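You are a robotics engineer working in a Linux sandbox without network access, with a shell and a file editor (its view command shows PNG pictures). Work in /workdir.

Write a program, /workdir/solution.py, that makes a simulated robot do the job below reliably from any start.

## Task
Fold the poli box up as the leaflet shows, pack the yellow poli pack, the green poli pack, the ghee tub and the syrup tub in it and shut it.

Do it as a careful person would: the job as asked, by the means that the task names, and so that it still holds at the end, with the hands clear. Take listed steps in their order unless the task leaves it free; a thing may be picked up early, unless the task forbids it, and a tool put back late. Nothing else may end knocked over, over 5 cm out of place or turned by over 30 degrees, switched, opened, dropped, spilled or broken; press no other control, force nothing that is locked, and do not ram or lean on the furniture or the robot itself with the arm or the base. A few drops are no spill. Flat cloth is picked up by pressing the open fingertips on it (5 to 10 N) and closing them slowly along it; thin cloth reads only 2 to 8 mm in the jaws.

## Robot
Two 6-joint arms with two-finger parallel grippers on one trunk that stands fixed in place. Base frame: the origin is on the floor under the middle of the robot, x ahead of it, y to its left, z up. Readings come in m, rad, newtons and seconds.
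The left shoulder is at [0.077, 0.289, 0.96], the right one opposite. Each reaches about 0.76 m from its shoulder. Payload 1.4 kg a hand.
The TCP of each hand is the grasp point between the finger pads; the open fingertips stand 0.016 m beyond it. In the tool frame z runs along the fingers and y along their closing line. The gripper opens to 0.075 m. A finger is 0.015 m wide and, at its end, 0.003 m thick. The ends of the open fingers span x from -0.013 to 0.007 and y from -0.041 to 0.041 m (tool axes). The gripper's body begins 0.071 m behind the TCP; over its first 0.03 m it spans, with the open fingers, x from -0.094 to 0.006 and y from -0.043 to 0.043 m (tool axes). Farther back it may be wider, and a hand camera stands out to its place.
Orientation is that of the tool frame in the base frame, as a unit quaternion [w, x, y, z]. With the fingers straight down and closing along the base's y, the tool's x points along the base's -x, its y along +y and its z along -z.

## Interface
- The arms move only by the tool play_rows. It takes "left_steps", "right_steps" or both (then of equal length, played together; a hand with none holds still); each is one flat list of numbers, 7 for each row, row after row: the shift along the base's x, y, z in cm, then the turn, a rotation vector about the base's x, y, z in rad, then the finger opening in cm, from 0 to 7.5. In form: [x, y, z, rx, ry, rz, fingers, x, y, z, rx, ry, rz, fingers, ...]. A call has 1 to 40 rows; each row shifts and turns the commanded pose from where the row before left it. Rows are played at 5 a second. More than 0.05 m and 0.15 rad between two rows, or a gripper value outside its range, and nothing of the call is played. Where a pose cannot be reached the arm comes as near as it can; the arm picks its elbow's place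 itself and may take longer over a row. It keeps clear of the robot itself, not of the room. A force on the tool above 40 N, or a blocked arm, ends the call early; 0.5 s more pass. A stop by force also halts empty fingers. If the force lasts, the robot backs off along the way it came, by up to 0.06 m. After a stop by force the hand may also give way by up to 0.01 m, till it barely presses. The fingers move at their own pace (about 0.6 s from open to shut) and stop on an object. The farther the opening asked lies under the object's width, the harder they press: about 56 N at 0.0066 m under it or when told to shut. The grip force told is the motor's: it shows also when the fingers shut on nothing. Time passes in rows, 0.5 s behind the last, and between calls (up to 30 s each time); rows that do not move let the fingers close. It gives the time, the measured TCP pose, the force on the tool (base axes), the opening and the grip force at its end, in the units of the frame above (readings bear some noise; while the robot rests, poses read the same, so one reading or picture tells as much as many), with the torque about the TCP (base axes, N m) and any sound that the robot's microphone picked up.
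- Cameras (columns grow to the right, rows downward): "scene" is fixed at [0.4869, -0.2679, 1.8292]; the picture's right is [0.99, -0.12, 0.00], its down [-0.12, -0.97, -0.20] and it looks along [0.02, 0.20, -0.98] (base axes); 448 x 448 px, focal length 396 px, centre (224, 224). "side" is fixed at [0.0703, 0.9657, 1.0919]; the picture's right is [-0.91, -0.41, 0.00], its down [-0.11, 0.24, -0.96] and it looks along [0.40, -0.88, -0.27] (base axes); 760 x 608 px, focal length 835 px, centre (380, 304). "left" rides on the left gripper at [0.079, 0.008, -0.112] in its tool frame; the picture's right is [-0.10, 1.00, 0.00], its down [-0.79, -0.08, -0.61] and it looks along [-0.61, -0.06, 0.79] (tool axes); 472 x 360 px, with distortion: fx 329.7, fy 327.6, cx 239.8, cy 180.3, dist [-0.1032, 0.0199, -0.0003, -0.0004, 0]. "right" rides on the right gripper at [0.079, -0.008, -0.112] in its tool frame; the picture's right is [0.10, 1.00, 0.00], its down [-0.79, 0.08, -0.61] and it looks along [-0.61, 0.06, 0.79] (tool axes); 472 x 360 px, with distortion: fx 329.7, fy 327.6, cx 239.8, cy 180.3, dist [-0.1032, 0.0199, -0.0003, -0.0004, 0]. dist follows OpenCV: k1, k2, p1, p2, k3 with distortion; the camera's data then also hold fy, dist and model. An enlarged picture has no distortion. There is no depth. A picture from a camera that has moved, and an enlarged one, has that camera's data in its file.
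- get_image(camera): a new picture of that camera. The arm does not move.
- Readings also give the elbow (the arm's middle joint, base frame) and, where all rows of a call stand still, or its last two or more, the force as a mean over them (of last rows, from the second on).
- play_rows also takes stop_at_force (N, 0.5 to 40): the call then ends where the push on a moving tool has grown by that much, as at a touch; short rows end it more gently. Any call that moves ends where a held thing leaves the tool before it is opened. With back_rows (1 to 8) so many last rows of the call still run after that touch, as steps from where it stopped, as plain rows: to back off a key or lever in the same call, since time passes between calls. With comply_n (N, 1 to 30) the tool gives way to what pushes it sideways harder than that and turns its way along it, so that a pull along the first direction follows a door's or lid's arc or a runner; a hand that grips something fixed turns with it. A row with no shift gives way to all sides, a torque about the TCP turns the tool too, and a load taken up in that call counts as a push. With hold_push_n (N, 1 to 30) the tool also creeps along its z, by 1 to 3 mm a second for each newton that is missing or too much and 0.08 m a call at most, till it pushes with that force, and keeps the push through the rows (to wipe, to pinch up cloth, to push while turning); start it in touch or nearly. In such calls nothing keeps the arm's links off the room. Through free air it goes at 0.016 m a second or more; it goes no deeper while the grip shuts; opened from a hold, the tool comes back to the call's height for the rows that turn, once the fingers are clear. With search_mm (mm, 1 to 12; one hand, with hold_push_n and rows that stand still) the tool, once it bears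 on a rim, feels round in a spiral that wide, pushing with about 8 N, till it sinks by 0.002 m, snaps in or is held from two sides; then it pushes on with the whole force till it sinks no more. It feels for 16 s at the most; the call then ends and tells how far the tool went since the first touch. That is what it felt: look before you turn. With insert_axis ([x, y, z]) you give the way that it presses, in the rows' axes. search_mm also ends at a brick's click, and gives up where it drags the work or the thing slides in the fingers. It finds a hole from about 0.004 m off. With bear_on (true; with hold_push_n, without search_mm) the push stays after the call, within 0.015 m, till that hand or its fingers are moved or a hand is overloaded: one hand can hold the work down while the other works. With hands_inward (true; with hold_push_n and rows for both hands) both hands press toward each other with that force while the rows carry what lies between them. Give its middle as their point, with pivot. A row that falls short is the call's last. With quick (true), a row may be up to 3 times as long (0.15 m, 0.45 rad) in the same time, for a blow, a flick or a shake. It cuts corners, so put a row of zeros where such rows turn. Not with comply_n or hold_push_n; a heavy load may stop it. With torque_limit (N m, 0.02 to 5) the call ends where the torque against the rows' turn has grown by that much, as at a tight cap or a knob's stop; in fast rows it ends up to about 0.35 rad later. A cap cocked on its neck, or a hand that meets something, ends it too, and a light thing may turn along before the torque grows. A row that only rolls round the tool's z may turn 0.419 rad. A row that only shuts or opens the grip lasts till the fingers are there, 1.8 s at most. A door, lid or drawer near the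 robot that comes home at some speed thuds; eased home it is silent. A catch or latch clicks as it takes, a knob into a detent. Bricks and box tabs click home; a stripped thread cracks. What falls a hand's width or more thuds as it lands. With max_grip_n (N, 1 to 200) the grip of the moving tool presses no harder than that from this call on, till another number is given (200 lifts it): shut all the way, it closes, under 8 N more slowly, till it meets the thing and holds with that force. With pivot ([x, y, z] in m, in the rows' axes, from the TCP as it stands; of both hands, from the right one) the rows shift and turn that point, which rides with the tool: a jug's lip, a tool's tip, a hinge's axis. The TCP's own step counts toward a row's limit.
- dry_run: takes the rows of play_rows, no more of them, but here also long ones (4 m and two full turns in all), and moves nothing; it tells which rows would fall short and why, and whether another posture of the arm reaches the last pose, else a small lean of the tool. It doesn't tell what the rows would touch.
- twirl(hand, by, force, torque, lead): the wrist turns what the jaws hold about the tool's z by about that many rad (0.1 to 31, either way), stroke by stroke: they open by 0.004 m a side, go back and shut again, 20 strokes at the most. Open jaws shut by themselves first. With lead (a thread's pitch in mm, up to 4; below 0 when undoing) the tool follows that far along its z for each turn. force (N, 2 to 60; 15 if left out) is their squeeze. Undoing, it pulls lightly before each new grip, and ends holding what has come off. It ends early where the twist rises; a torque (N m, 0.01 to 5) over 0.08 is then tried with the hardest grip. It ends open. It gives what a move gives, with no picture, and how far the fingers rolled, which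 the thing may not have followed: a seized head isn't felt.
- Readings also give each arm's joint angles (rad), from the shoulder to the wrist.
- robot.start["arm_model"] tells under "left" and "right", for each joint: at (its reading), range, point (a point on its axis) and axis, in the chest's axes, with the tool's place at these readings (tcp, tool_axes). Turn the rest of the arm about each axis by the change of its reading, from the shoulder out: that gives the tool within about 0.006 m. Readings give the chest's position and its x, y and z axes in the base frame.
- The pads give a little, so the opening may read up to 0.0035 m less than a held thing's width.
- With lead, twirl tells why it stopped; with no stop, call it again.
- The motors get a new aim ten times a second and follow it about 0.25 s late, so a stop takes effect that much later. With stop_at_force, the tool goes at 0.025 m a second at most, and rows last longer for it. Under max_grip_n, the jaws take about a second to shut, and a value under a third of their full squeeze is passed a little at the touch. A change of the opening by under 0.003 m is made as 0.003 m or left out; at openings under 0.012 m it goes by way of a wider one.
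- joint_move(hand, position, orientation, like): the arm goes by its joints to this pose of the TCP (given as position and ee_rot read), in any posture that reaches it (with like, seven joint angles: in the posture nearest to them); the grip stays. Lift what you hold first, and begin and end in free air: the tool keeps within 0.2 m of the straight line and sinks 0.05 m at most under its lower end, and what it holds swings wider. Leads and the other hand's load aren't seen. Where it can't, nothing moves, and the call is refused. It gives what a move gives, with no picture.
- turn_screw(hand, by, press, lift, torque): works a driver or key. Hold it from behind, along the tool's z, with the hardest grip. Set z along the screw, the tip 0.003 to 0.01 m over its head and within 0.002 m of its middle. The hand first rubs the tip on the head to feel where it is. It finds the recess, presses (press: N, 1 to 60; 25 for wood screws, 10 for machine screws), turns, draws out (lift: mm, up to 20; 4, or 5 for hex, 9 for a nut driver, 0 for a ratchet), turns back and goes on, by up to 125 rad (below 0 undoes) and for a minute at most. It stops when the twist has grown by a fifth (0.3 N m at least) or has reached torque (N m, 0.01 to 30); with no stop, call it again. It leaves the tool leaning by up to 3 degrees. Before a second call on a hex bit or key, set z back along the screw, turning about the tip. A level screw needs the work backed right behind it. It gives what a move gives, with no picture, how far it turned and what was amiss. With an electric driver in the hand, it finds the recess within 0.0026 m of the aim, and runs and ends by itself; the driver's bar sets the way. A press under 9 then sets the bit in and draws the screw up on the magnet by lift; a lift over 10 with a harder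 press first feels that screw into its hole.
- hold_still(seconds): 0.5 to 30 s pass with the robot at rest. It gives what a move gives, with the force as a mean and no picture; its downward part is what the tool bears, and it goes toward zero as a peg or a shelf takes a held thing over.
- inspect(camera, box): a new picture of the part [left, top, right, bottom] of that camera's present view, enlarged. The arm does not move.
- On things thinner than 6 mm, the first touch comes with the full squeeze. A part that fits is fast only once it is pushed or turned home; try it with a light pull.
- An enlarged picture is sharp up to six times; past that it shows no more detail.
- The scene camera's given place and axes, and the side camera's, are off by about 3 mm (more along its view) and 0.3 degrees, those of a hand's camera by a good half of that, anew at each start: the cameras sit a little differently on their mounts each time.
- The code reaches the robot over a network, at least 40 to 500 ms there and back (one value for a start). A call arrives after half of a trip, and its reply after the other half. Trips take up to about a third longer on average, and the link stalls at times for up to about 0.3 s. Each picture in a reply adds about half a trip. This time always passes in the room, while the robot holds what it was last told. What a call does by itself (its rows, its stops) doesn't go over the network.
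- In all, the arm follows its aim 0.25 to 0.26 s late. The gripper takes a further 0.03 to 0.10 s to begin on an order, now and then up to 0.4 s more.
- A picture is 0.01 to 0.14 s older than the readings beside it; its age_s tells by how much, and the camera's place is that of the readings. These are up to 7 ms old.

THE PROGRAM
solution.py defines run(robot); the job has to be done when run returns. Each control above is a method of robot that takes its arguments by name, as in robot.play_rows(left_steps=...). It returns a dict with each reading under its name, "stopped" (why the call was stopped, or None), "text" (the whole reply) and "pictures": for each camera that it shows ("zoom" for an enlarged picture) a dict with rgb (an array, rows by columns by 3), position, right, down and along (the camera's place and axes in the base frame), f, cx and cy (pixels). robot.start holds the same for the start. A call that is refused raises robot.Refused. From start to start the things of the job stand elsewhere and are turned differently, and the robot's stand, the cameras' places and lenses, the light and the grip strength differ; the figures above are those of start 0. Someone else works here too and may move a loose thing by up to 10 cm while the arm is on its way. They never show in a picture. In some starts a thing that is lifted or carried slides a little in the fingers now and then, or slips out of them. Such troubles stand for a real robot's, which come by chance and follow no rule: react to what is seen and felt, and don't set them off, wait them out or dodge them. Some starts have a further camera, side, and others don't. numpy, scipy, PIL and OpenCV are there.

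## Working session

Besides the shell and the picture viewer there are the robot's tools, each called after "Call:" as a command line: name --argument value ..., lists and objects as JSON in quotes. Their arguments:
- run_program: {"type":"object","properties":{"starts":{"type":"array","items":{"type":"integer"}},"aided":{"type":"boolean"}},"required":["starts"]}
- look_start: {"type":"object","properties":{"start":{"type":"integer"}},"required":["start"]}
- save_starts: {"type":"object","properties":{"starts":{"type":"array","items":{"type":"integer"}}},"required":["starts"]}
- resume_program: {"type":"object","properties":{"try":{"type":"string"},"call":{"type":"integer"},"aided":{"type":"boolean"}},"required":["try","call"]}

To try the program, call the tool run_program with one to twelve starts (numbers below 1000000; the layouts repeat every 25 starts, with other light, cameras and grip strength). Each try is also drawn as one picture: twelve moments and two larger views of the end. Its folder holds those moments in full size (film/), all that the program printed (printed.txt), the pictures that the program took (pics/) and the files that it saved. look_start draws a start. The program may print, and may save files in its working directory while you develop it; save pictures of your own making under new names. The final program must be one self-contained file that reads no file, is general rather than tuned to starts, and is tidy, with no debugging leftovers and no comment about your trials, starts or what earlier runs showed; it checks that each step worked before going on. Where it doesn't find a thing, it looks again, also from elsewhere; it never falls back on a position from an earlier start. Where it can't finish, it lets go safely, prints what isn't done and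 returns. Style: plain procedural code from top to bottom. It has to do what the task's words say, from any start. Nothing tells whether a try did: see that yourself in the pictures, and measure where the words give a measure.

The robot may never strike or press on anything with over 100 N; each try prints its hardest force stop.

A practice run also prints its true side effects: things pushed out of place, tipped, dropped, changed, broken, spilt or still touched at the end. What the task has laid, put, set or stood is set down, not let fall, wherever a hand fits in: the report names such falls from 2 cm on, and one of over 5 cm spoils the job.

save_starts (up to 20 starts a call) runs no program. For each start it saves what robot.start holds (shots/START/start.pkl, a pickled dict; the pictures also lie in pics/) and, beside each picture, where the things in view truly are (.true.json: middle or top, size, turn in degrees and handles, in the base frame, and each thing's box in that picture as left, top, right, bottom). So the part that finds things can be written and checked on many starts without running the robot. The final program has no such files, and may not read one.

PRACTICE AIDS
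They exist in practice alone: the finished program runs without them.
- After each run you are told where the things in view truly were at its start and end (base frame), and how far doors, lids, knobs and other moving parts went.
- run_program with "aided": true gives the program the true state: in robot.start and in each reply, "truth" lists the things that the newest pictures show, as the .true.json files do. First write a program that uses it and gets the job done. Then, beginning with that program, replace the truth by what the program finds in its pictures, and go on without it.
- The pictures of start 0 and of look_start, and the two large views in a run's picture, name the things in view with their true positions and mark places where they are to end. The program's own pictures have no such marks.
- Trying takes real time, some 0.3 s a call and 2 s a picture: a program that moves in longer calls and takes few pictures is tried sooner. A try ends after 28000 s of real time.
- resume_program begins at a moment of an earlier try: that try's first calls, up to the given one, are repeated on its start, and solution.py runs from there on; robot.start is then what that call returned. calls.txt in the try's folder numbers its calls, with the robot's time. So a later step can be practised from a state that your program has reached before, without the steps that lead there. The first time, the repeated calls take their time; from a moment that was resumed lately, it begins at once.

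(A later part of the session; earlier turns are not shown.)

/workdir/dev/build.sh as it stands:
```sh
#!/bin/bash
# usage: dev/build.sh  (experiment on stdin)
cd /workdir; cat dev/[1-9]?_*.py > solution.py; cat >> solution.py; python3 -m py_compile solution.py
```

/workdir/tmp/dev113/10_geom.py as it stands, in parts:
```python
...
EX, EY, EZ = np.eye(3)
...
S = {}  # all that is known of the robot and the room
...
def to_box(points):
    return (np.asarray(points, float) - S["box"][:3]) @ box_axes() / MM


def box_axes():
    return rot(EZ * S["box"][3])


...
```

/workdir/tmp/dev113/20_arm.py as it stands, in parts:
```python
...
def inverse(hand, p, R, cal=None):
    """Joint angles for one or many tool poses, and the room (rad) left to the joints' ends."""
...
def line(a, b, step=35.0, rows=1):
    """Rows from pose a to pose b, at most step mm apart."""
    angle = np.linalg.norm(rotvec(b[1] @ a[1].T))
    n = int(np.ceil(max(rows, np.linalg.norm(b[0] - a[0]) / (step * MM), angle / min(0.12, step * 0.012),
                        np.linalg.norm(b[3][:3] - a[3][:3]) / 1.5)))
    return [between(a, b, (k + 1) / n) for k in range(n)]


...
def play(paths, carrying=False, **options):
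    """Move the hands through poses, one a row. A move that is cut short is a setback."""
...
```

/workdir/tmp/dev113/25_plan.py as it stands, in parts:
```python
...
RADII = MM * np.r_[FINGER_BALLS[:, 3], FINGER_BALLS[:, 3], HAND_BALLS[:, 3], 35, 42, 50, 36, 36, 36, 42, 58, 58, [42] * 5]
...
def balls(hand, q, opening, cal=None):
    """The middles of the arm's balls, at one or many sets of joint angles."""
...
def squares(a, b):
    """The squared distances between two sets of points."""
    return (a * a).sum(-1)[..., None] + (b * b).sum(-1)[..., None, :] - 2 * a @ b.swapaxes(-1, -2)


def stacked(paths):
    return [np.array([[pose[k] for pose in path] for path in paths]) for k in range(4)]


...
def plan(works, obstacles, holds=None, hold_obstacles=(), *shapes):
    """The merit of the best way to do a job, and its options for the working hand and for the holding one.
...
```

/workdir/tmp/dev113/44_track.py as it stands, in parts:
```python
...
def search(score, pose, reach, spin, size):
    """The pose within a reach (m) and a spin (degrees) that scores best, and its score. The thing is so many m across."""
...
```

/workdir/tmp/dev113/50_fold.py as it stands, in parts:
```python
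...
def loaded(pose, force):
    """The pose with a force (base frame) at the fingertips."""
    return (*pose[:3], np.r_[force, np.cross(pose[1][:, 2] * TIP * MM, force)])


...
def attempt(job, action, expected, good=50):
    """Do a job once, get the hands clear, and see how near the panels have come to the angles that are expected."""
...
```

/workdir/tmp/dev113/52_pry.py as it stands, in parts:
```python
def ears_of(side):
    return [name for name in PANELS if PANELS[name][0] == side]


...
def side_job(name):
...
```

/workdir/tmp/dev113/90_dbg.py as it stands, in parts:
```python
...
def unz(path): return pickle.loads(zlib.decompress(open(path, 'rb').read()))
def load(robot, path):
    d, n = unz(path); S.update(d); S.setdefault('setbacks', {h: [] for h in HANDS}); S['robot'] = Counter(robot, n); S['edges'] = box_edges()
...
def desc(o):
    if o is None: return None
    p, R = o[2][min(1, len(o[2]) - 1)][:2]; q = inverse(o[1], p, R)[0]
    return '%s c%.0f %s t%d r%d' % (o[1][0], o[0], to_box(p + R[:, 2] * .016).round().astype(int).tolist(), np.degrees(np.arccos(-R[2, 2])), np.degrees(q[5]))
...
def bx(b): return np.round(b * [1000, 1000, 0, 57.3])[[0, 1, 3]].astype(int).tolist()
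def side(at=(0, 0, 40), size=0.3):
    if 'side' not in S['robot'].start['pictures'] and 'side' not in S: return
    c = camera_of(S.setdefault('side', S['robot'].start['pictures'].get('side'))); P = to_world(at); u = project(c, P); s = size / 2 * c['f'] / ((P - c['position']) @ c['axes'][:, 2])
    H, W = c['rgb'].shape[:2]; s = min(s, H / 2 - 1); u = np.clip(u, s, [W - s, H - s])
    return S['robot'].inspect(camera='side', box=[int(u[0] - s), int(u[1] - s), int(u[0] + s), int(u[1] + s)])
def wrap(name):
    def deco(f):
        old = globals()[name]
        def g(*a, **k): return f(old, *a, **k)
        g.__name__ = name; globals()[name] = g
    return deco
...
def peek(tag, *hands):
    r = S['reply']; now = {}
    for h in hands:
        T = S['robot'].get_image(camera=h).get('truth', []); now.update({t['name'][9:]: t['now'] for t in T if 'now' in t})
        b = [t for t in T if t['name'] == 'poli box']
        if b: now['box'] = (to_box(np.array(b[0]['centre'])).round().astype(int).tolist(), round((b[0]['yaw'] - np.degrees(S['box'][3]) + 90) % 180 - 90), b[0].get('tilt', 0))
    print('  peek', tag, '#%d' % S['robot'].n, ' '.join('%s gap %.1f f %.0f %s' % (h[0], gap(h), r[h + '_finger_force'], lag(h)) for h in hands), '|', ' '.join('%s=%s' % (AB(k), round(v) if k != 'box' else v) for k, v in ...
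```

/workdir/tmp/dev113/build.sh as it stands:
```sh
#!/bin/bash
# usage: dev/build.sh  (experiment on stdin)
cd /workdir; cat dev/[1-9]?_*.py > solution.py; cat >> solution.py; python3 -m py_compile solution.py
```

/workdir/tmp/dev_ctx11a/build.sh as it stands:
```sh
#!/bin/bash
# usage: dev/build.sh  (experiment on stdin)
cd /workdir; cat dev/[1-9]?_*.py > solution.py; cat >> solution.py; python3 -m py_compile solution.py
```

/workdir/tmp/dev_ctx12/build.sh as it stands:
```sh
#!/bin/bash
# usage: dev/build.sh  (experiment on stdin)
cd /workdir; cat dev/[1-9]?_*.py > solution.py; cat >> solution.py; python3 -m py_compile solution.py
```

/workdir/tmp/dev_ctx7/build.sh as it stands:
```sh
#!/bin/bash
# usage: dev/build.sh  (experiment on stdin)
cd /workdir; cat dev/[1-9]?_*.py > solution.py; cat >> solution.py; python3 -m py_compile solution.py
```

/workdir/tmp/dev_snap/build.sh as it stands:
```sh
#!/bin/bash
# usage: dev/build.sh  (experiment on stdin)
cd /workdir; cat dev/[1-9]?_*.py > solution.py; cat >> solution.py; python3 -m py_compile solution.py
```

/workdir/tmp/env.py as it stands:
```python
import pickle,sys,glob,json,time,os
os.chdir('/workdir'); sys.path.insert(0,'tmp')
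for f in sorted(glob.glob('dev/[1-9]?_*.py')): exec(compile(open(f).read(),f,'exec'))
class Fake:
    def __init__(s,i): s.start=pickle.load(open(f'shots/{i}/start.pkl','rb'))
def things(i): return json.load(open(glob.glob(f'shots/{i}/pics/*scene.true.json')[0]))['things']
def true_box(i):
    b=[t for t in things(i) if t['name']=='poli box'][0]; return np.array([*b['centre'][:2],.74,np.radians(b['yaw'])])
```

View /workdir/tmp/a.png

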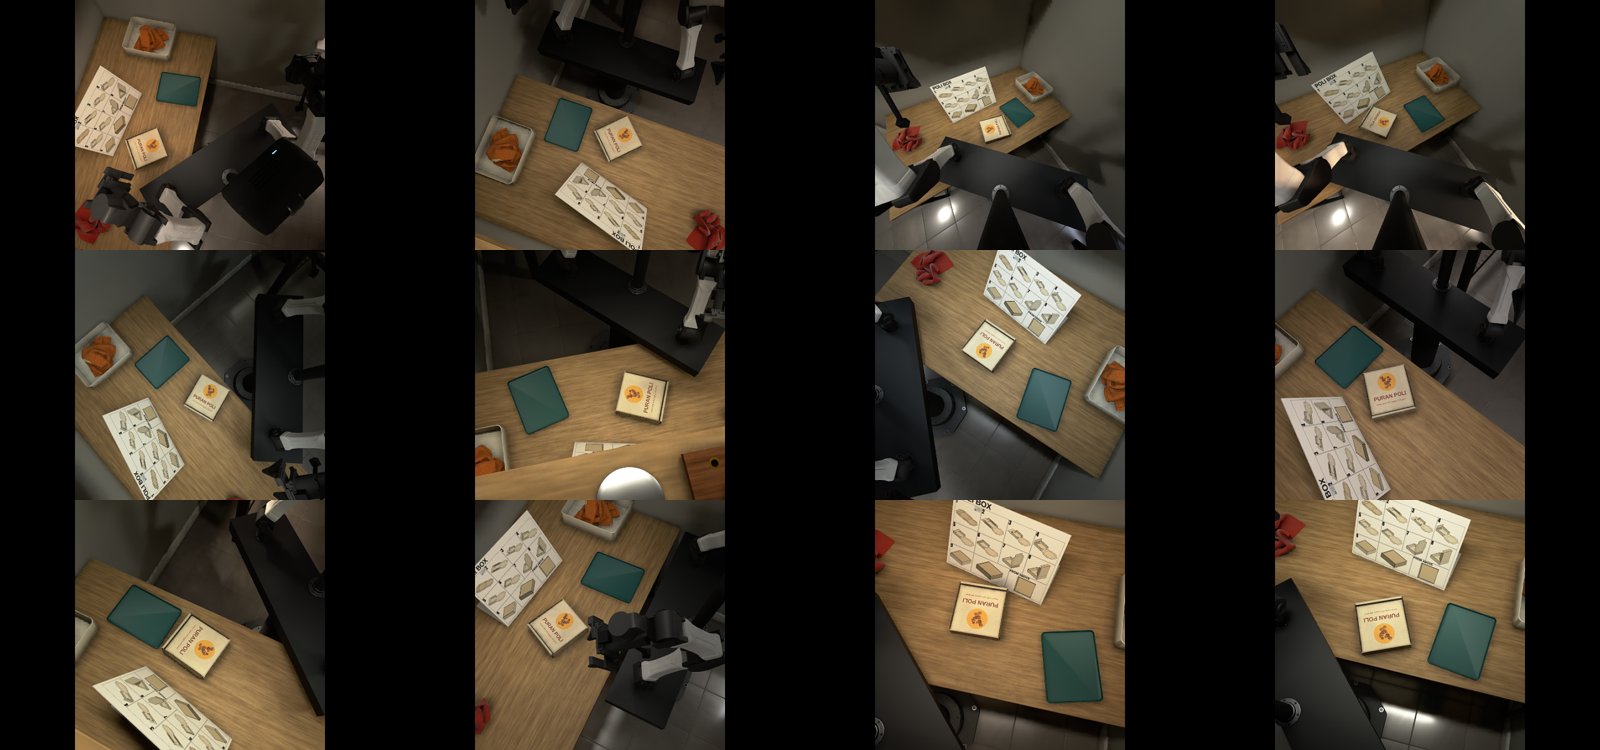

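```bash
cd /workdir && cat > tmp/jumps.py <<'E'
import re,sys
for f in sys.argv[1:]:
    L=open(f).read().split('\n')
    for i,l in enumerate(L):
        m=re.search(r'see (\w+) #(\d+).* d\[(-?\d+), (-?\d+), (-?\d+)\]',l)
        if m and int(m[2])>60 and (abs(int(m[3]))+abs(int(m[4]))>(45 if m[1]=='box' else 18) or ' NO ' in l): print(f.split('/')[1][-3:],l.strip()[:110],'<<',L[i-1].strip()[:50])
E
python3 tmp/jumps.py runs/113_start*/log.txt | head -50; tmp/L runs/113_start143/log.txt | grep -v 'hardest press' | sed -n '/== fold up/,/== fold in/p' | cut -c1-140
```

```text
136 see tray #91 q1.00  d[-10, 17, 2] << slide tray [559, -46, 46] -> [679, -226, 46]
136 see box #292 q0.92  d[-27, -20, -1] err[6, 0, 0] RFE=90 FW=90 WT=90 IW=90 << work lag [17  3 -4] +2d F [  1   0 -13]
137 see box #80 q1.00  d[-8, 42, -2] err[4, 2, 0] << drag lag [-13   8   0] +1d F [ 10 -12 -10]
138 see tray #70 q0.99  d[-6, 21, 2] << slide tray [561, 13, 53] -> [641, -267, 43]
138 see box #80 q0.60  d[-28, 26, -4] err[14, -18, 0] << drag lag [ 5  5 -2] +0d F [ -1 -17 -10]
138 see tray #568 q1.00  d[13, -7, -2] << slide tray [611, -292, -45] -> [571, 8, 55]
139 see tray #62 q1.00  d[-8, 17, 1] << slide tray [485, -42, 43] -> [645, -262, 43]
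139 see box #72 q1.00  d[-41, 38, 0] err[-1, -3, -1] << drag lag [-9  1 -1] -0d F [  5  -8 -10]
140 see tray #111 q1.00  d[-8, 15, 0] << slide tray [654, -55, 45] -> [754, -215, 125]
140 see tray #518 q1.00  d[15, 9, 0] << slide tray [452, 71, 125] -> [732, -229, 125]
140 see tray #565 q1.00  d[17, -7, 0] << slide tray [747, -220, 125] -> [647, -60, 45]
140 see tray #577 q1.00  d[16, -8, 0] << slide tray [723, -147, 95] -> [663, -47, 45]
141 see tray #91 q1.00  d[-17, 10, -1] << slide tray [613, -95, 57] -> [693, -255, 127]
142 see tray #419 q1.00  d[8, 16, 2] << slide tray [450, 58, 66] -> [730, -202, 66]
143 see tray #70 q1.00  d[-6, 21, 0] << slide tray [473, -131, 178] -> [413, -351, 268]
143 see box #149 q0.99  d[8, 55, -2] err[3, 0, 0] << drag lag [16 -2  1] -1d F [ -1  -4 -10]
143 see box #225 q0.26 NO d[0, 0, 0] err[-24, 108, -1] << drag lag [14 10  1] +2d F [ -1   2 -10]
143 see box #226 WIDE q0.97  d[27, -107, 1] err[3, 1, 0] LS=20 << see box #225 q0.26 NO d[0, 0, 0] err[-24, 108, -1]
143 see box #237 q0.97  d[21, -47, 1] err[4, 1, 1] LBE=-24 << drag lag [15  6  2] +0d F [ -2   1 -10]
143 see box #271 q0.37 NO d[0, 0, 0] err[3, -84, 3] << drag lag [-2  3  0] +0d F [  6  -7 -10]
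143 see box #272 WIDE q0.95  d[1, 84, -2] err[4, 0, 0] LS=18 << see box #271 q0.37 NO d[0, 0, 0] err[3, -84, 3]
145 see box #62 q1.00  d[49, -13, -1] err[-9, 0, 0] << drag lag [7 2 0] +0d F [ -4  -1 -10]
146 see tray #91 q1.00  d[-7, 17, 2] << slide tray [620, -162, 59] -> [660, -262, 39]
146 see GPP #388 left q0.53  d[17, 8, 0] err[14, 8, 0] << pack green poli pack l c0 [-14, -283, 14] t0 r-105
146 see GPP #398 q0.64  d[19, 9, 1] err[-2, 0, 0] << see box #397 q0.98  d[0, 0, 0] err[-1, 0, 1] LF=78
146 see tray #510 q1.00  d[16, -8, 0] << slide tray [677, -264, 129] -> [617, -164, 59]
147 see tray #110 q1.00  d[-13, 12, 0] << slide tray [613, -80, 39] -> [713, -240, 129]
147 see box #173 q0.97  d[25, 23, 6] err[1, -1, 0] LS=67 LFE=-1 LBE=0 << see tray #172 q1.00  d[0, 0, 0]
147 see tray #571 q1.00  d[14, -7, 0] << slide tray [706, -253, 128] -> [606, -73, 38]
== fold up the sides
pry 
 ready [472, 197, 4] merit 70 l c0 [-112, 0, 1] t3 r107 None
 see box #60 q1.00 d[-1, 0, 0] err[3, 0, 1] 
lift_side LS=88 LFE=-15 LBE=-15
 slide tray [473, -131, 178] -> [413, -351, 268]
 see tray #70 q1.00 d[-6, 21, 0]
setback: there is no room for it
 see tray #71 q1.00 d[0, 0, 0]
 see box #72 q1.00 d[0, 0, 0] err[3, 0, 1] LS=25 LFE=-5 LBE=-4
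lift_side LS=88 LFE=-15 LBE=-15
setback: there is no room for it
 see tray #73 q1.00 d[0, 0, 0]
 see box #74 q1.00 d[0, 0, 0] err[3, 0, 1] LS=25 LFE=-6 LBE=-4
pry 
 slide box [471, 197, 4] -> [411, 177, 4]
 drag lag [ 7 -4 1] -0d F [ -7 2 -10]
 see box #84 q1.00 d[17, 5, -2] err[4, 0, 0] 
 slide box [428, 182, 1] -> [408, 162, 1]
 drag lag [ 5 -1 1] -0d F [ -5 -2 -10]
 see box #94 q1.00 d[9, 9, -1] err[4, 0, 0] 
 slide box [418, 171, 1] -> [398, 211, 1]
 drag lag [ 9 -1 1] -0d F [ -4 3 -10]
 see box #104 q1.00 d[11, -15, 0] err[4, 1, 0] 
setback: there is no room for it
 see tray #105 q1.00 d[0, 0, 0]
 see box #106 q1.00 d[0, 0, 0] err[4, 1, 0] 
lift_side RS=88 RFE=-15 RBE=-15
 ready [409, 197, 1] merit 4 l c10 [100, -5, 23] t33 r88 r c8 [-35, -55, 7] t35 r36
 work lag [-48 -1 -8] -0d F [ -1 -2 -20]
 work lag [-1 1 2] +1d F [ 1 0 -2]
 see box #118 q1.00 d[-8, -11, -1] err[4, 0, 0] RS=-1 RFE=3 RBE=1
pry 
 ready [401, 185, 0] merit 35 l c17 [112, 60, 5] t30 r-65 None
 see box #126 q1.00 d[-2, 0, 0] err[4, 0, 0] 
lift_side RS=88 RFE=-15 RBE=-15
 ready [399, 185, 0] merit 22 l c10 [100, -5, 23] t33 r89 r c9 [-35, -55, 7] t35 r79
 work lag [-48 -1 -7] -0d F [ -1 -2 -21]
 work lag [1 2 1] +0d F [ 1 -1 -1]
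 see box #139 q1.00 d[-8, -12, -1] err[4, 0, 0] RS=0 RFE=3 RBE=-0
lift_side LS=88 LFE=-15 LBE=-15
 slide box [391, 173, 0] -> [391, 33, 0]
 drag lag [16 -2 1] -1d F [ -1 -4 -10]
 see box #149 q0.99 d[8, 55, -2] err[3, 0, 0] 
 see box #150 q0.99 d[0, 0, 0] err[4, 0, 0] 
 slide box [399, 88, -2] -> [399, 28, -2]
 drag lag [3 2 0] -0d F [ 0 -4 -10]
 see box #160 q0.99 d[2, 20, 0] err[4, 0, 1] 
 ready [401, 48, -2] merit 17 r c11 [-88, -30, 30] t32 r-37 l c6 [35, 20, 6] t21 r35
 work lag [ 35 -12 -6] -3d F [ 1 2 -13]
 work lag [ 0 -1 -1] -0d F [-1 -1 0]
 see box #171 q1.00 d[-3, 3, 0] err[4, 0, 0] LS=29 LFE=-7 LBE=-9
lift_side LS=88 LFE=-15 LBE=-15
 slide box [398, 51, -2] -> [458, 11, -2]
 drag lag [-1 6 -1] +0d F [ 16 -11 -9]
 see box #181 q1.00 d[-21, 17, 1] err[4, 0, 0] 
 see box #182 q1.00 d[0, 0, 0] err[4, 0, 0] 
 slide box [437, 28, -1] -> [457, 28, -1]
 drag lag [-7 4 -1] +0d F [ 20 -11 -9]
 see box #192 q1.00 d[-8, 0, 0] err[4, 0, 0] 
 slide box [449, 28, -1] -> [469, 48, -1]
 drag lag [-3 2 -1] +0d F [13 -4 -9]
 see box #202 q1.00 d[-6, -7, 1] err[4, 0, 0] 
 ready [463, 41, 0] merit -2 l c11 [-91, 30, 27] t32 r112 r c3 [15, -20, 6] t21 r-5 cpu 5
 work lag [27 17 -8] +5d F [ 9 -4 -17]
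 work lag [-1 1 1] +0d F [ 3 -1 -1]
 see box #214 q1.00 d[6, -1, -5] err[4, 1, 0] LS=16 LFE=-1 LBE=-13
pry 
 slide box [469, 40, -5] -> [409, 360, -5]
 drag lag [14 10 1] +2d F [ -1 2 -10]
 see box #225 q0.26 NO d[0, 0, 0] err[-24, 108, -1] 
 see box #226 WIDE q0.97 d[27, -107, 1] err[3, 1, 0] LS=20
 see box #227 q1.00 d[0, 0, 0] err[3, 0, 0] 
 slide box [436, 252, -4] -> [396, 372, -4]
 drag lag [15 6 2] +0d F [ -2 1 -10]
 see box #237 q0.97 d[21, -47, 1] err[4, 1, 1] LBE=-24
 see box #238 q1.00 d[0, 0, 0] err[4, 1, 1] LBE=-7
 slide box [417, 326, -3] -> [397, 386, -3]
 drag lag [8 6 1] +0d F [ 0 1 -10]
 see box #248 q1.00 d[11, -23, 1] err[3, 0, 0] 
 see box #249 q1.00 d[0, 0, 0] err[3, 0, 0] 
 slide box [408, 362, -3] -> [408, 382, -3]
 drag lag [-2 3 1] +0d F [ 4 3 -11]
 see box #259 q1.00 d[0, -6, 0] err[4, 0, 0] 
setback: there is no room for it
 see tray #260 q1.00 d[0, 0, 0]
 see box #261 q1.00 d[0, 0, 0] err[4, 0, 0] 
lift_side RS=88 RFE=-15 RBE=-15
 slide box [409, 376, -2] -> [409, 156, -2]
 drag lag [-2 3 0] +0d F [ 6 -7 -10]
 see box #271 q0.37 NO d[0, 0, 0] err[3, -84, 3] 
 see box #272 WIDE q0.95 d[1, 84, -2] err[4, 0, 0] LS=18
 see box #273 q0.98 d[0, 0, 0] err[4, 0, 0] 
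 slide box [410, 240, -5] -> [410, 180, -5]
 drag lag [-2 3 0] +0d F [ 6 -6 -10]
 see box #283 q0.98 d[0, 23, 0] err[4, 0, 0] 
 ready [410, 203, -5] merit 22 l c11 [100, -40, 23] t33 r86 r c7 [-15, -85, 7] t35 r79 cpu 13
 work lag [-1 5 7] +1d F [ 5 -2 -22]
 work lag [-2 3 4] +0d F [ 9 0 -3]
 see box #295 q0.98 d[-12, -13, 1] err[4, 0, 0] RS=94 RFE=-41 RBE=-43
lift_side LS=88 LFE=-15 LBE=-15
 slide box [398, 190, -5] -> [478, 50, -15]
 see box #305 q1.00 d[0, 1, 0] err[3, 0, 1] RS=82
 see box #315 q1.00 d[-5, -1, 0] err[4, 0, 0] RS=89
 ready [473, 49, -14] merit 23 l c10 [-96, -5, 23] t33 r93 r c4 [15, -55, 6] t21 r35 cpu 5
 work lag [ 6 6 10] +0d F [ 14 -2 -20]
 work lag [-3 3 2] +1d F [ 7 0 -2]
 see box #327 q1.00 d[-3, -5, -1] err[4, 0, 0] LS=90 LFE=-25 LBE=-17
@327 stage fold up the sides t=1197 real=796
== fold in the ears
```

```bash
cd /workdir && for r in 142 146 147; do grep -B4 -A6 '>> .*40 N' runs/113_start$r/log.txt | cut -c1-330 | grep -v '^@'; echo; done; sed -n 1,30p tmp/ideal.py | cut -c1-200
```

```text
lift_side LS=88 LFE=-15 LBE=-15
  slide box [441, 80, 72] -> [321, 220, 42]
    see box #91 q0.99  d[-1, -2, 0] err[-1, -3, -1] RS=89
  ready [320, 218, 41] merit 1 r c12 [-100, -65, 23] t33 r94 l c4 [15, -20, 6] t21 r80 cpu 9
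   >> 98 work/_/g/lift_side ['stopped in row 31 (left hand): the force on the tool passed its limit at 40 N (the readings are from after the stop); the commanded pose is now the me']
setback: stopped in row 31 (left hand): the force on the tool passed its limit at 40 N (the readings are from after the stop); the commanded pose is now the measured one
    see tray #109 q1.00  d[0, 0, 0]
    see box #110 q0.97  d[8, 10, 4] err[-1, -4, 0] LS=15 LFE=-1 LBE=-5
lift_side LS=88 LFE=-15 LBE=-15
  slide box [328, 228, 45] -> [408, 48, -5]

lift_side LS=88 LFE=-15 LBE=-15
  slide tray [620, -162, 59] -> [660, -262, 39]
    see tray #91 q1.00  d[-7, 17, 2]
  ready [376, 85, 47] merit -inf r c11 [-100, -30, 23] t33 r68 l c4 [15, 20, 6] t21 r82 cpu 9
   >> 97 work/_/g/lift_side ['stopped in row 37 (left hand): the force on the tool passed its limit at 40 N (the readings are from after the stop); the commanded pose is now the me']
setback: stopped in row 37 (left hand): the force on the tool passed its limit at 40 N (the readings are from after the stop); the commanded pose is now the measured one
    see tray #107 q1.00  d[0, 0, 0]
    see box #108 q0.90  d[12, 19, 3] err[-1, 2, 0] LS=69 LFE=1 LBE=-0
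lift_side LS=88 LFE=-15 LBE=-15
  slide box [387, 104, 50] -> [407, -16, 10]

lift_side LS=88 LFE=-15 LBE=-15
  slide box [416, 129, 36] -> [396, 209, 26]
    see box #153 q1.00  d[-1, 0, 0] err[1, -1, 0] 
  ready [395, 209, 27] merit 17 r c12 [-97, -65, 23] t33 r107 l c4 [15, -20, 6] t21 r32 cpu 5
   >> 160 work/_/g/lift_side ['stopped in row 33 (left hand): the force on the tool passed its limit at 40 N (the readings are from after the stop); the commanded pose is now the me']
setback: stopped in row 33 (left hand): the force on the tool passed its limit at 40 N (the readings are from after the stop); the commanded pose is now the measured one
    see tray #172 q1.00  d[0, 0, 0]
    see box #173 q0.97  d[25, 23, 6] err[1, -1, 0] LS=67 LFE=-1 LBE=0
    see box #174 q0.96  d[0, 0, 0] err[1, -1, 0] LS=67 LFE=-1 LBE=1
lift_side LS=88 LFE=-15 LBE=-15

import pickle,sys,glob,json,time,os
os.chdir('/workdir'); sys.path.insert(0,'tmp')
src=open('tmp/env.py').read()
if os.environ.get('SNAP'): src=src.replace("'dev/","'tmp/snap/")
exec(src)
import traceback
DBG['keep']=False
def save(tag): pass
def look_at(name,expected={}): S['angles'].update({k:(54 if k in EARS and DBG.get('half') and v>0 else v) for k,v in expected.items()} if name=='box' and not DBG.pop('failed',0) else {}); DBG['half']=
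def make_sure(name): pass
def measure(*a): return True
def hand_picture(h): return None
def corrected(c): return c
@wrap('let_go')
def _(f): DBG['failed']=1; f()
@wrap('pinch_and_turn')
def _(f,hand,strokes,hold,dwell=0.):
    DBG['half']=np.linalg.norm(sum(rotvec(b[1]@a[1].T) for a,b in zip(strokes[1],strokes[1][1:])))<np.radians(125) and DBG.get('ear0'); f(hand,strokes,hold,dwell)
@wrap('ear_job')
def _(f,name): DBG['ear0']=S['angles'][name]<20; return f(name)
def setup_ideal(i):
    f=Fake(i); begin(f); S['box']=true_box(i); c=camera_of(f.start['pictures']['scene']); c['hidden']=robot_mask(c); cams=[c]
    S['paper']['scene']=None
    g=sorted(glob.glob(f'runs/053_start{i}/state_cal.pkl'))
    if g:
        d=pickle.load(open(g[-1],'rb'))[0]
        if 'first' in d: cams.append(d['scene'])
    read_room(cams); T=things(i)
    pk=[t for t in T if t['name']=='poli pack']; tb=[t for t in T if 'tub' in t['name']]
    S['home']=S['tray'].copy()
```

```bash
cd /workdir && grep -h -A30 '^lift_side' runs/113_start*/log.txt runs/107_start*/log.txt | awk '/^lift_side/{n=$2; w=0} /^(pry|roll|pinch|==)/{n=""} n&&/ready/{r=$0; sub(/.*merit/,"",r); sub(/cpu.*/,"",r)} n&&/work lag/&&!w{w=1; lag=$0; sub(/.*work lag/,"",lag)} n&&/40 N/&&/>>/{lag="STOP"; w=1} n&&w&&/see box/{match($0,/[LR]S=-?[0-9]+/); print n, r, lag, substr($0,RSTART,RLENGTH); n=""}' | tr -s ' ' | sort -k2 -n | cut -c1-130
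```

```text
LS=88 -15 r c6 [-93, 41, 24] t21 r102 l c7 [15, 85, 7] t35 r71 [-54 -14 7] -3d F [ 11 2 -19] LS=19
LS=88 -13 r c11 [-100, 40, 23] t33 r-46 l c8 [35, 85, 6] t21 r33 [ 38 -13 -6] -2d F [ -9 -2 -13] LS=8
LS=88 -6 r c11 [-100, 40, 23] t33 r-51 l c8 [35, 85, 6] t21 r33 [ 3 -2 10] +0d F [ 9 3 -17] LS=95
LS=88 -2 l c11 [-91, 30, 27] t32 r112 r c3 [15, -20, 6] t21 r-5 [27 17 -8] +5d F [ 9 -4 -17] LS=16
LS=88 -inf r c10 [-100, 5, 23] t33 r106 l c7 [15, 55, 7] t35 r69 [ 25 -16 -7] -3d F [ 18 4 -14] LS=14
LS=88 -inf r c10 [-100, 5, 23] t33 r109 l c7 [15, 55, 7] t35 r71 [ 29 -16 -6] -4d F [ 5 2 -14] LS=10
LS=88 -inf r c11 [-100, -30, 23] t33 r68 l c4 [15, 20, 6] t21 r82 STOP LS=69
RS=88 -inf l c10 [100, -5, 23] t33 r94 r c9 [-35, -55, 7] t35 r79 [-2 1 4] +0d F [ 0 -2 -23] RS=90
RS=88 -inf l c5 [100, -6, 22] t21 r-52 r c9 [-35, -55, 7] t35 r80 [0 0 7] +1d F [ -4 2 -20] RS=95
LS=88 1 r c12 [-100, -65, 23] t33 r94 l c4 [15, -20, 6] t21 r80 STOP LS=15
LS=88 3 l c11 [-97, 30, 23] t33 r106 r c4 [15, -20, 6] t21 r36 [0 3 7] +0d F [ 4 -1 -20] LS=87
LS=88 3 r c11 [-100, 40, 23] t33 r93 l c10 [35, 85, 7] t35 r71 [ 33 -11 -8] -3d F [ -1 1 -13] LS=81
RS=88 4 l c10 [100, -5, 23] t33 r88 r c8 [-35, -55, 7] t35 r36 [-48 -1 -8] -0d F [ -1 -2 -20] RS=-1
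LS=88 9 r c12 [-100, 75, 23] t33 r104 l c7 [15, 85, 7] t35 r71 [-59 -6 6] -3d F [ 33 3 -21] LS=13
RS=88 9 l c12 [100, 65, 23] t33 r90 r c19 [-55, 20, 7] t35 r-37 [0 1 6] +0d F [ 2 0 -21] RS=86
LS=88 15 r c12 [-94, 75, 24] t33 r93 l c7 [15, 85, 7] t35 r71 [0 0 9] +1d F [ 3 1 -18] LS=95
LS=88 15 r c6 [-100, 29, 22] t21 r3 l c9 [35, 85, 8] t45 r-40 [ 5 -5 10] -2d F [ 6 -11 -17] LS=94
LS=88 16 r c10 [-100, 5, 23] t33 r-71 l c6 [15, 55, 7] t35 r32 [42 -8 -7] -2d F [ 7 2 -11] LS=20
LS=88 17 r c11 [-88, -30, 30] t32 r-37 l c6 [35, 20, 6] t21 r35 [ 35 -12 -6] -3d F [ 1 2 -13] LS=29
LS=88 17 r c12 [-97, -65, 23] t33 r107 l c4 [15, -20, 6] t21 r32 STOP LS=67
LS=88 18 l c10 [-100, -5, 23] t33 r110 r c7 [35, -55, 6] t21 r35 [ 6 1 11] -0d F [ 13 -2 -20] LS=90
LS=88 18 r c10 [-100, 5, 23] t33 r105 l c9 [35, 55, 7] t35 r71 [ 2 -1 9] -0d F [ 6 1 -19] LS=88
RS=88 18 l c11 [100, 30, 23] t33 r91 r c5 [-15, -20, 7] t35 r36 STOP RS=7
LS=88 19 r c11 [-95, 40, 23] t33 r91 l c7 [15, 85, 7] t35 r71 [ 1 -4 9] -0d F [ 21 0 -18] LS=95
LS=88 21 r c11 [-100, -30, 23] t33 r108 l c6 [35, 20, 6] t21 r36 [ 32 -17 -6] -4d F [ 6 3 -14] LS=8
RS=88 22 l c10 [100, -5, 23] t33 r89 r c9 [-35, -55, 7] t35 r79 [-48 -1 -7] -0d F [ -1 -2 -21] RS=0
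RS=88 22 l c11 [100, -40, 23] t33 r86 r c7 [-15, -85, 7] t35 r79 [-1 5 7] +1d F [ 5 -2 -22] RS=94
LS=88 23 l c10 [-96, -5, 23] t33 r93 r c4 [15, -55, 6] t21 r35 [ 6 6 10] +0d F [ 14 -2 -20] LS=90
LS=88 23 l c11 [-100, 30, 23] t33 r5 r c7 [35, -20, 7] t35 r37 [0 3 7] +0d F [ 5 0 -19] LS=86
LS=88 23 r c11 [-100, 40, 23] t33 r77 l c7 [15, 85, 7] t35 r34 [-6 -2 6] -1d F [ 8 -1 -18] LS=86
RS=88 23 l c1 [99, -35, 20] t14 r-18 r c8 [-35, 20, 7] t35 r-90 [-1 -3 7] -0d F [ -3 2 -18] LS=82
LS=88 24 l c11 [-100, -30, 23] t33 r93 r c6 [15, 20, 7] t35 r79 [-2 2 7] +1d F [ 5 0 -22] LS=85
LS=88 25 r c10 [-100, 5, 23] t33 r103 l c9 [35, 55, 7] t35 r71 [ 31 -13 -8] -4d F [ 10 2 -13] LS=9
LS=88 25 r c11 [-100, 40, 23] t33 r88 l c10 [35, 85, 7] t35 r72 [ 32 -12 -9] -4d F [ 5 0 -13] LS=1
LS=88 26 l c12 [-97, 65, 23] t33 r87 r c5 [15, 20, 7] t35 r32 [-1 1 9] +0d F [ 14 2 -19] LS=86
LS=88 27 l c11 [-100, -40, 23] t33 r103 r c8 [35, -85, 6] t21 r35 [6 2 7] +0d F [ 2 -1 -18] LS=96
LS=88 27 l c11 [-100, 40, 23] t33 r92 r c7 [15, 85, 7] t35 r78 [-1 -2 3] -0d F [ 1 1 -19] LS=95
LS=88 28 l c11 [-100, 30, 23] t33 r60 r c5 [35, -20, 6] t21 r-6 [-6 3 8] +0d F [ 8 0 -20] LS=87
RS=88 28 r c6 [100, -29, 22] t21 r-49 l c8 [-35, 20, 7] t35 r76 [ 2 -2 7] -1d F [ -3 0 -20] RS=96
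LS=88 29 l c12 [-100, 65, 23] t33 r105 r c6 [35, 20, 6] t21 r34 STOP LS=14
LS=88 29 r c11 [-98, 40, 23] t33 r78 l c8 [35, 85, 6] t21 r81 [-1 0 10] -0d F [ 8 -1 -18] LS=94
RS=88 29 l c5 [100, -6, 22] t21 r-54 r c9 [-35, -55, 7] t35 r80 [-1 5 5] +1d F [ -3 -3 -20] RS=96
LS=88 30 l c12 [-100, 65, 23] t33 r55 r c5 [15, 20, 7] t35 r34 [3 2 9] +0d F [ 12 3 -19] LS=88
RS=88 31 l c10 [100, -5, 23] t33 r91 r c6 [-15, -55, 7] t35 r35 [-1 1 3] +0d F [ -2 0 -19] RS=88
RS=88 31 l c5 [100, -6, 22] t21 r-50 r c9 [-35, -55, 7] t35 r80 [-3 5 4] +1d F [ -2 -2 -20] RS=93
RS=88 31 r c10 [100, 5, 23] t33 r90 l c6 [-15, 55, 7] t35 r36 [3 1 7] +0d F [ 0 -1 -21] RS=90
LS=88 32 r c11 [-100, 40, 23] t33 r83 l c7 [15, 85, 7] t35 r71 [ 27 -15 -9] -4d F [ 11 -1 -14] LS=8
RS=88 33 l c5 [100, -6, 22] t21 r-45 r c9 [-35, -55, 7] t35 r78 [-1 5 6] +1d F [ 0 -3 -20] RS=96
LS=88 34 r c11 [-100, 40, 23] t33 r93 l c7 [15, 85, 7] t35 r71 [ 0 -2 8] -0d F [ 9 1 -18] LS=12
LS=88 34 r c12 [-100, -65, 23] t33 r114 l c4 [15, -20, 6] t21 r35 [ 1 -6 -3] -2d F [ -5 -1 -15] LS=2
RS=88 34 l c10 [100, -5, 23] t33 r-23 r c9 [-35, -55, 7] t35 r79 [1 0 6] +0d F [ -3 -2 -20] RS=96
LS=88 35 r c6 [-100, -29, 22] t21 r92 l c17 [55, 20, 6] t21 r33 [ 38 -10 -5] -3d F [ -1 1 -12] LS=11
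RS=88 36 l c12 [100, 65, 23] t33 r94 r c8 [-35, 20, 7] t35 r78 [4 3 6] -0d F [ 0 -4 -21] RS=86
RS=88 37 l c10 [64, -5, 36] t30 r98 r c8 [-35, -85, 6] t21 r76 [7 6 0] +2d F [ 0 -1 -20] RS=86
RS=88 37 l c2 [99, -70, 20] t14 r-31 r c20 [-55, -85, 7] t35 r86 [-1 -2 5] -1d F [ -2 -3 -18] RS=95
LS=88 39 r c10 [-64, 5, 36] t30 r101 l c7 [15, 55, 7] t35 r70 [-9 -1 5] -0d F [ 6 1 -17] LS=85
RS=88 39 l c11 [100, 30, 23] t33 r-29 r c8 [-35, -20, 7] t35 r78 [-1 1 4] -0d F [ -2 -4 -21] RS=95
LS=88 40 l c10 [-52, -5, 32] t31 r-23 r c5 [15, -85, 6] t21 r33 [-3 6 1] +1d F [ 2 -1 -17] LS=94
LS=88 42 r c10 [-100, 5, 23] t33 r92 l c6 [35, 20, 6] t21 r31 [-3 -2 8] -0d F [ 7 1 -18] LS=88
LS=88 42 r c10 [-62, 5, 36] t30 r109 l c4 [15, 85, 6] t21 r-6 [-9 -4 4] -1d F [ 9 1 -20] LS=87
LS=88 42 r c11 [-54, 40, 34] t30 r97 l c10 [35, 85, 7] t35 r70 [-7 -2 -3] -1d F [ -4 0 -15] LS=93
LS=88 43 l c11 [-100, -30, 23] t33 r93 r c5 [15, 20, 7] t35 r36 [-1 -2 5] -0d F [ 1 1 -22] LS=86
RS=88 43 l c12 [100, 65, 23] t33 r96 r c5 [-15, 20, 7] t35 r37 [4 2 3] +0d F [ 0 -1 -19] RS=86
RS=88 43 l c5 [100, -6, 22] t21 r-33 r c9 [-35, -55, 8] t45 r85 [-2 5 5] +1d F [ -2 -3 -19] RS=95
RS=88 45 l c10 [100, -5, 23] t33 r-21 r c9 [-35, -55, 7] t35 r78 [-4 4 3] +1d F [ 1 -2 -20] RS=96
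RS=88 45 l c10 [100, -5, 23] t33 r-23 r c9 [-35, -55, 7] t35 r78 [1 0 6] -0d F [ 0 -4 -21] RS=94
RS=88 45 l c11 [100, -40, 23] t33 r-13 r c10 [-35, -85, 8] t45 r85 [-2 4 5] +0d F [ -2 -8 -21] RS=95
RS=88 47 l c0 [99, 0, 20] t14 r-7 r c8 [-35, 55, 7] t35 r86 [-2 -2 7] -1d F [ -3 -1 -17] RS=95
RS=88 50 l c0 [99, 0, 20] t14 r-21 r c19 [-55, -20, 7] t35 r79 [ 2 -2 5] -0d F [ -4 -1 -18] RS=95
```

```bash
cd /workdir && cat > tmp/sidechk.py <<'E'
exec(open('/workdir/tmp/env.py').read())
for R,m in (('113_start142',91),('113_start146',None),('113_start147',153)):
    fs=sorted(glob.glob(f'runs/{R}/state_*'),key=lambda f:int(f.split('_')[-1][:-4]))
    n=m or 91
    S.update(unz([f for f in fs if int(f.split('_')[-1][:-4])<=n][-1])[0])
    g=glob.glob(f'runs/{R}/m_{n}_*.pkz')[0]; S.update(unz(g)[0])
    me,w,h=plan(*side_job('left side')); print(R,bx(S['box']),me,desc(w),desc(h))
    path,last=[],w[3][0]
    for pose in w[3][1:16]: path+=line(last,pose,5); last=pose
    p,Rr,o,ld=(a[0] for a in stacked([path])); B=balls(w[1],inverse(w[1],p,Rr)[0],o)
    H=balls(h[1],inverse(h[1],*h[2][0][:2])[0],0.)
    for k in list(range(12,len(path),3)):
        d=np.sqrt(squares(B[k],H))-RADII[:,None]-RADII; i,j=np.unravel_index(d.argmin(),d.shape)
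        print('  row',k+1,'tip',to_box(p[k]+Rr[k][:,2]*.016).round(),'F',(ld[k][:3]@box_axes()).round(),'gap %.0f'%(d.min()*1000),i,j,to_box(B[k,i]).round(),to_box(H[j]).round())
E
OMP_NUM_THREADS=1 python3 tmp/sidechk.py
```

```text
113_start142 [321, 220, 42] 3.25256700932961 r c12 [-100, -65, 23] t33 r94 l c4 [15, -20, 6] t21 r80
  row 13 tip [-97. -65.  30.] F [6. 0. 3.] gap 32 30 30 [-138.  -53.  180.] [-85. -26. 126.]
  row 16 tip [-89. -65.  39.] F [6. 0. 2.] gap 31 30 30 [-120.  -53.  192.] [-85. -26. 126.]
  row 19 tip [-78. -65.  41.] F [ 6. -0.  0.] gap 27 30 30 [-92. -53. 196.] [-85. -26. 126.]
  row 22 tip [-68. -65.  39.] F [ 5. -0. -1.] gap 27 30 30 [-71. -53. 194.] [-85. -26. 126.]
  row 25 tip [-59. -65.  35.] F [ 5. -0. -2.] gap 31 30 30 [-49. -53. 191.] [-85. -26. 126.]
  row 28 tip [-52. -65.  32.] F [ 6.  0. -4.] gap 39 30 30 [-28. -53. 186.] [-85. -26. 126.]
  row 31 tip [-51. -65.  29.] F [ 6. -0. -6.] gap 38 30 34 [-19. -53. 181.] [ 57.  16. 200.]
  row 34 tip [-51. -65.  25.] F [ 5.  0. -9.] gap 39 30 34 [-19. -53. 177.] [ 57.  16. 200.]
  row 37 tip [-50. -65.  21.] F [  5.  -0. -12.] gap 38 30 31 [-17. -53. 174.] [-52.  -2. 132.]
  row 40 tip [-46. -65.  15.] F [  3.  -0. -15.] gap 37 30 31 [-14. -53. 168.] [-52.  -2. 132.]
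113_start146 [376, 85, 47] 15.773951124598018 r c11 [-100, -30, 23] t33 r68 l c4 [15, 20, 6] t21 r82
  row 13 tip [-97. -30.  30.] F [ 6. -0.  3.] gap 56 30 30 [-138.  -18.  180.] [-81.  50. 126.]
  row 16 tip [-89. -30.  39.] F [6. 0. 2.] gap 54 30 30 [-120.  -18.  192.] [-81.  50. 126.]
  row 19 tip [-78. -30.  41.] F [6. 0. 0.] gap 50 30 30 [-92. -18. 196.] [-81.  50. 126.]
  row 22 tip [-68. -30.  39.] F [ 5. -0. -1.] gap 49 30 30 [-71. -18. 194.] [-81.  50. 126.]
  row 25 tip [-59. -30.  35.] F [ 5.  0. -2.] gap 51 30 30 [-49. -18. 191.] [-81.  50. 126.]
  row 28 tip [-52. -30.  32.] F [ 6. -0. -4.] gap 43 30 34 [-28. -18. 186.] [ 65.  38. 200.]
  row 31 tip [-51. -30.  29.] F [ 6. -0. -6.] gap 36 30 34 [-19. -18. 181.] [ 65.  38. 200.]
  row 34 tip [-51. -30.  25.] F [ 5. -0. -9.] gap 37 30 34 [-19. -18. 177.] [ 65.  38. 200.]
  row 37 tip [-50. -30.  21.] F [  5.  -0. -12.] gap 37 30 34 [-17. -18. 174.] [ 65.  38. 200.]
  row 40 tip [-46. -30.  15.] F [  3.   0. -15.] gap 36 30 34 [-14. -18. 168.] [ 65.  38. 200.]
113_start147 [396, 209, 26] 15.862233314270252 r c12 [-97, -65, 23] t33 r107 l c4 [15, -20, 6] t21 r32
  row 13 tip [-97. -65.  23.] F [ 5. -0.  2.] gap 63 30 30 [-138.  -53.  174.] [-74.  25. 126.]
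  row 16 tip [-89. -65.  34.] F [ 6. -0.  2.] gap 61 30 30 [-121.  -53.  186.] [-74.  25. 126.]
  row 19 tip [-77. -65.  38.] F [6. 0. 0.] gap 56 30 30 [-92. -53. 193.] [-74.  25. 126.]
  row 22 tip [-66. -65.  37.] F [ 5.  0. -1.] gap 55 30 30 [-65. -53. 192.] [-74.  25. 126.]
  row 25 tip [-56. -65.  34.] F [ 6. -0. -3.] gap 50 0 12 [-17. -68.  34.] [ 12. -16.  24.]
  row 28 tip [-52. -65.  30.] F [ 6. -0. -5.] gap 50 0 12 [-19. -68.  27.] [ 12. -16.  24.]
  row 31 tip [-51. -65.  27.] F [ 5. -0. -7.] gap 50 30 23 [-19. -53. 179.] [ 24. -13. 106.]
  row 34 tip [-50. -65.  23.] F [  5.   0. -10.] gap 46 30 23 [-18. -53. 176.] [ 24. -13. 106.]
  row 37 tip [-48. -65.  19.] F [  5.   0. -13.] gap 42 30 23 [-16. -53. 172.] [ 24. -13. 106.]
```

```bash
cd /workdir && grep -n '^@' runs/113_start142/log.txt | head -6;  tmp/L runs/113_start142/log.txt | grep -v 'hardest press' | sed -n '/== fold up/,/== fold in/p' | cut -c1-140; sed -n 1,94p dev/20_arm.py | grep -n -A3 'FRICTION =\|STIFFNESS =\|MOST_GIVE ='
```

```text
9:@52 stage look round t=174 real=136
14:@60 done t=204 real=151
21:@73 done t=278 real=204
25:@81 done t=309 real=222
34:@110 done t=400 real=301
42:@132 done t=514 real=385
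== fold up the sides
pry 
 ready [455, 101, 74] merit 70 l c0 [112, 0, 1] t3 r-4 None
 see box #60 q1.00 d[1, 1, 0] err[-2, -5, 0] 
lift_side RS=88 RFE=-15 RBE=-15
 ready [455, 101, 74] merit 47 l c0 [99, 0, 20] t14 r-7 r c8 [-35, 55, 7] t35 r86
 work lag [-2 -2 7] -1d F [ -3 -1 -17]
 work lag [ 2 4 -5] +1d F [-2 -7 2]
 see box #72 q0.99 d[-14, -21, -2] err[-2, -4, -1] RS=95 RFE=-44 RBE=-44
 see box #73 q0.99 d[0, 0, 0] err[-2, -4, -1] RS=96 RFE=-43 RBE=-44
pry 
 ready [441, 80, 71] merit 68 l c2 [-112, 55, 1] t3 r26 None
 see box #81 q0.99 d[0, 0, 0] err[-2, -4, 0] 
lift_side LS=88 LFE=-15 LBE=-15
 slide box [441, 80, 72] -> [321, 220, 42]
 see box #91 q0.99 d[-1, -2, 0] err[-1, -3, -1] RS=89
 ready [320, 218, 41] merit 1 r c12 [-100, -65, 23] t33 r94 l c4 [15, -20, 6] t21 r80 cpu 9
 >> 98 work/lift_side ['stopped in row 31 (left hand): the force on the tool passed its limit at 40 N
setback: stopped in row 31 (left hand): the force on the tool passed its limit at 40 N
 see tray #109 q1.00 d[0, 0, 0]
 see box #110 q0.97 d[8, 10, 4] err[-1, -4, 0] LS=15 LFE=-1 LBE=-5
lift_side LS=88 LFE=-15 LBE=-15
 slide box [328, 228, 45] -> [408, 48, -5]
 see box #120 q0.98 d[-3, 0, 0] err[-3, -4, -1] 
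 ready [405, 48, -5] merit 3 l c11 [-97, 30, 23] t33 r106 r c4 [15, -20, 6] t21 r36 cpu 6
 work lag [0 3 7] +0d F [ 4 -1 -20]
 work lag [ 0 0 -1] -0d F [-4 1 2]
 see box #132 q0.99 d[-3, -5, -1] err[-2, -4, -1] LS=87 LFE=-14 LBE=-10
@132 stage fold up the sides t=514 real=385
== fold in the ears
10:STIFFNESS = np.array([80.0, 80.0, 80.0, 10.0, 10.0, 10.0])
11:FRICTION = np.radians(0.22)  # how far a joint trails its command
12-LOAD_FLEX = np.radians([0, 0.01, 0.1, 0.6, 0.6, 0])  # how far a link gives beyond its motor, per N m
13:MOST_GIVE = 0.1  # with its command much farther off than this, an arm counts as blocked
14-NO_LOAD = np.zeros(6)
15-# An arm's errors: joint offsets, joint flex per N m, shift and turn of the camera on the hand, tilt and shift of the foot.
16-AS_READ = np.zeros(23)
```

```bash
cd /workdir && cat > tmp/x6.py <<'E'
@wrap('work')
def _(f, hand, poses, hold, step=5.0):
    if len(poses) < 10: return f(hand, poses, hold, step)
    for k, pose in enumerate(poses):
        path = line(S["aim"][hand], pose, step)
        held = [loaded(hold[2][0], -hold[3][1] * q[3][:3] * [1, 1, 0] - EZ * hold[3][0]) for q in path]
        play({hand: path, hold[1]: held})
        peek('%d want %s' % (k + 1, (pose[3][:3] @ box_axes()).round()), hand, hold[1])
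        if k in (2, 4, 6, 8): side((-60, -30, 20), 0.3)
def run(robot):
    sys.stdout = open('log.txt', 'w', buffering=1)
    load(robot, PATH); name = 'left side'
    try: attempt(lambda: side_job(name), lift_side, {name: 88.0, **dict.fromkeys(ears_of(name), -15.0)}, 42)
    except Exception: traceback.print_exc(file=sys.stdout)
E
(echo "PATH='/workdir/runs/113_start142/state_81.pkz'"; cat tmp/x6.py) | dev/build.sh
```

```text
(no output)
```

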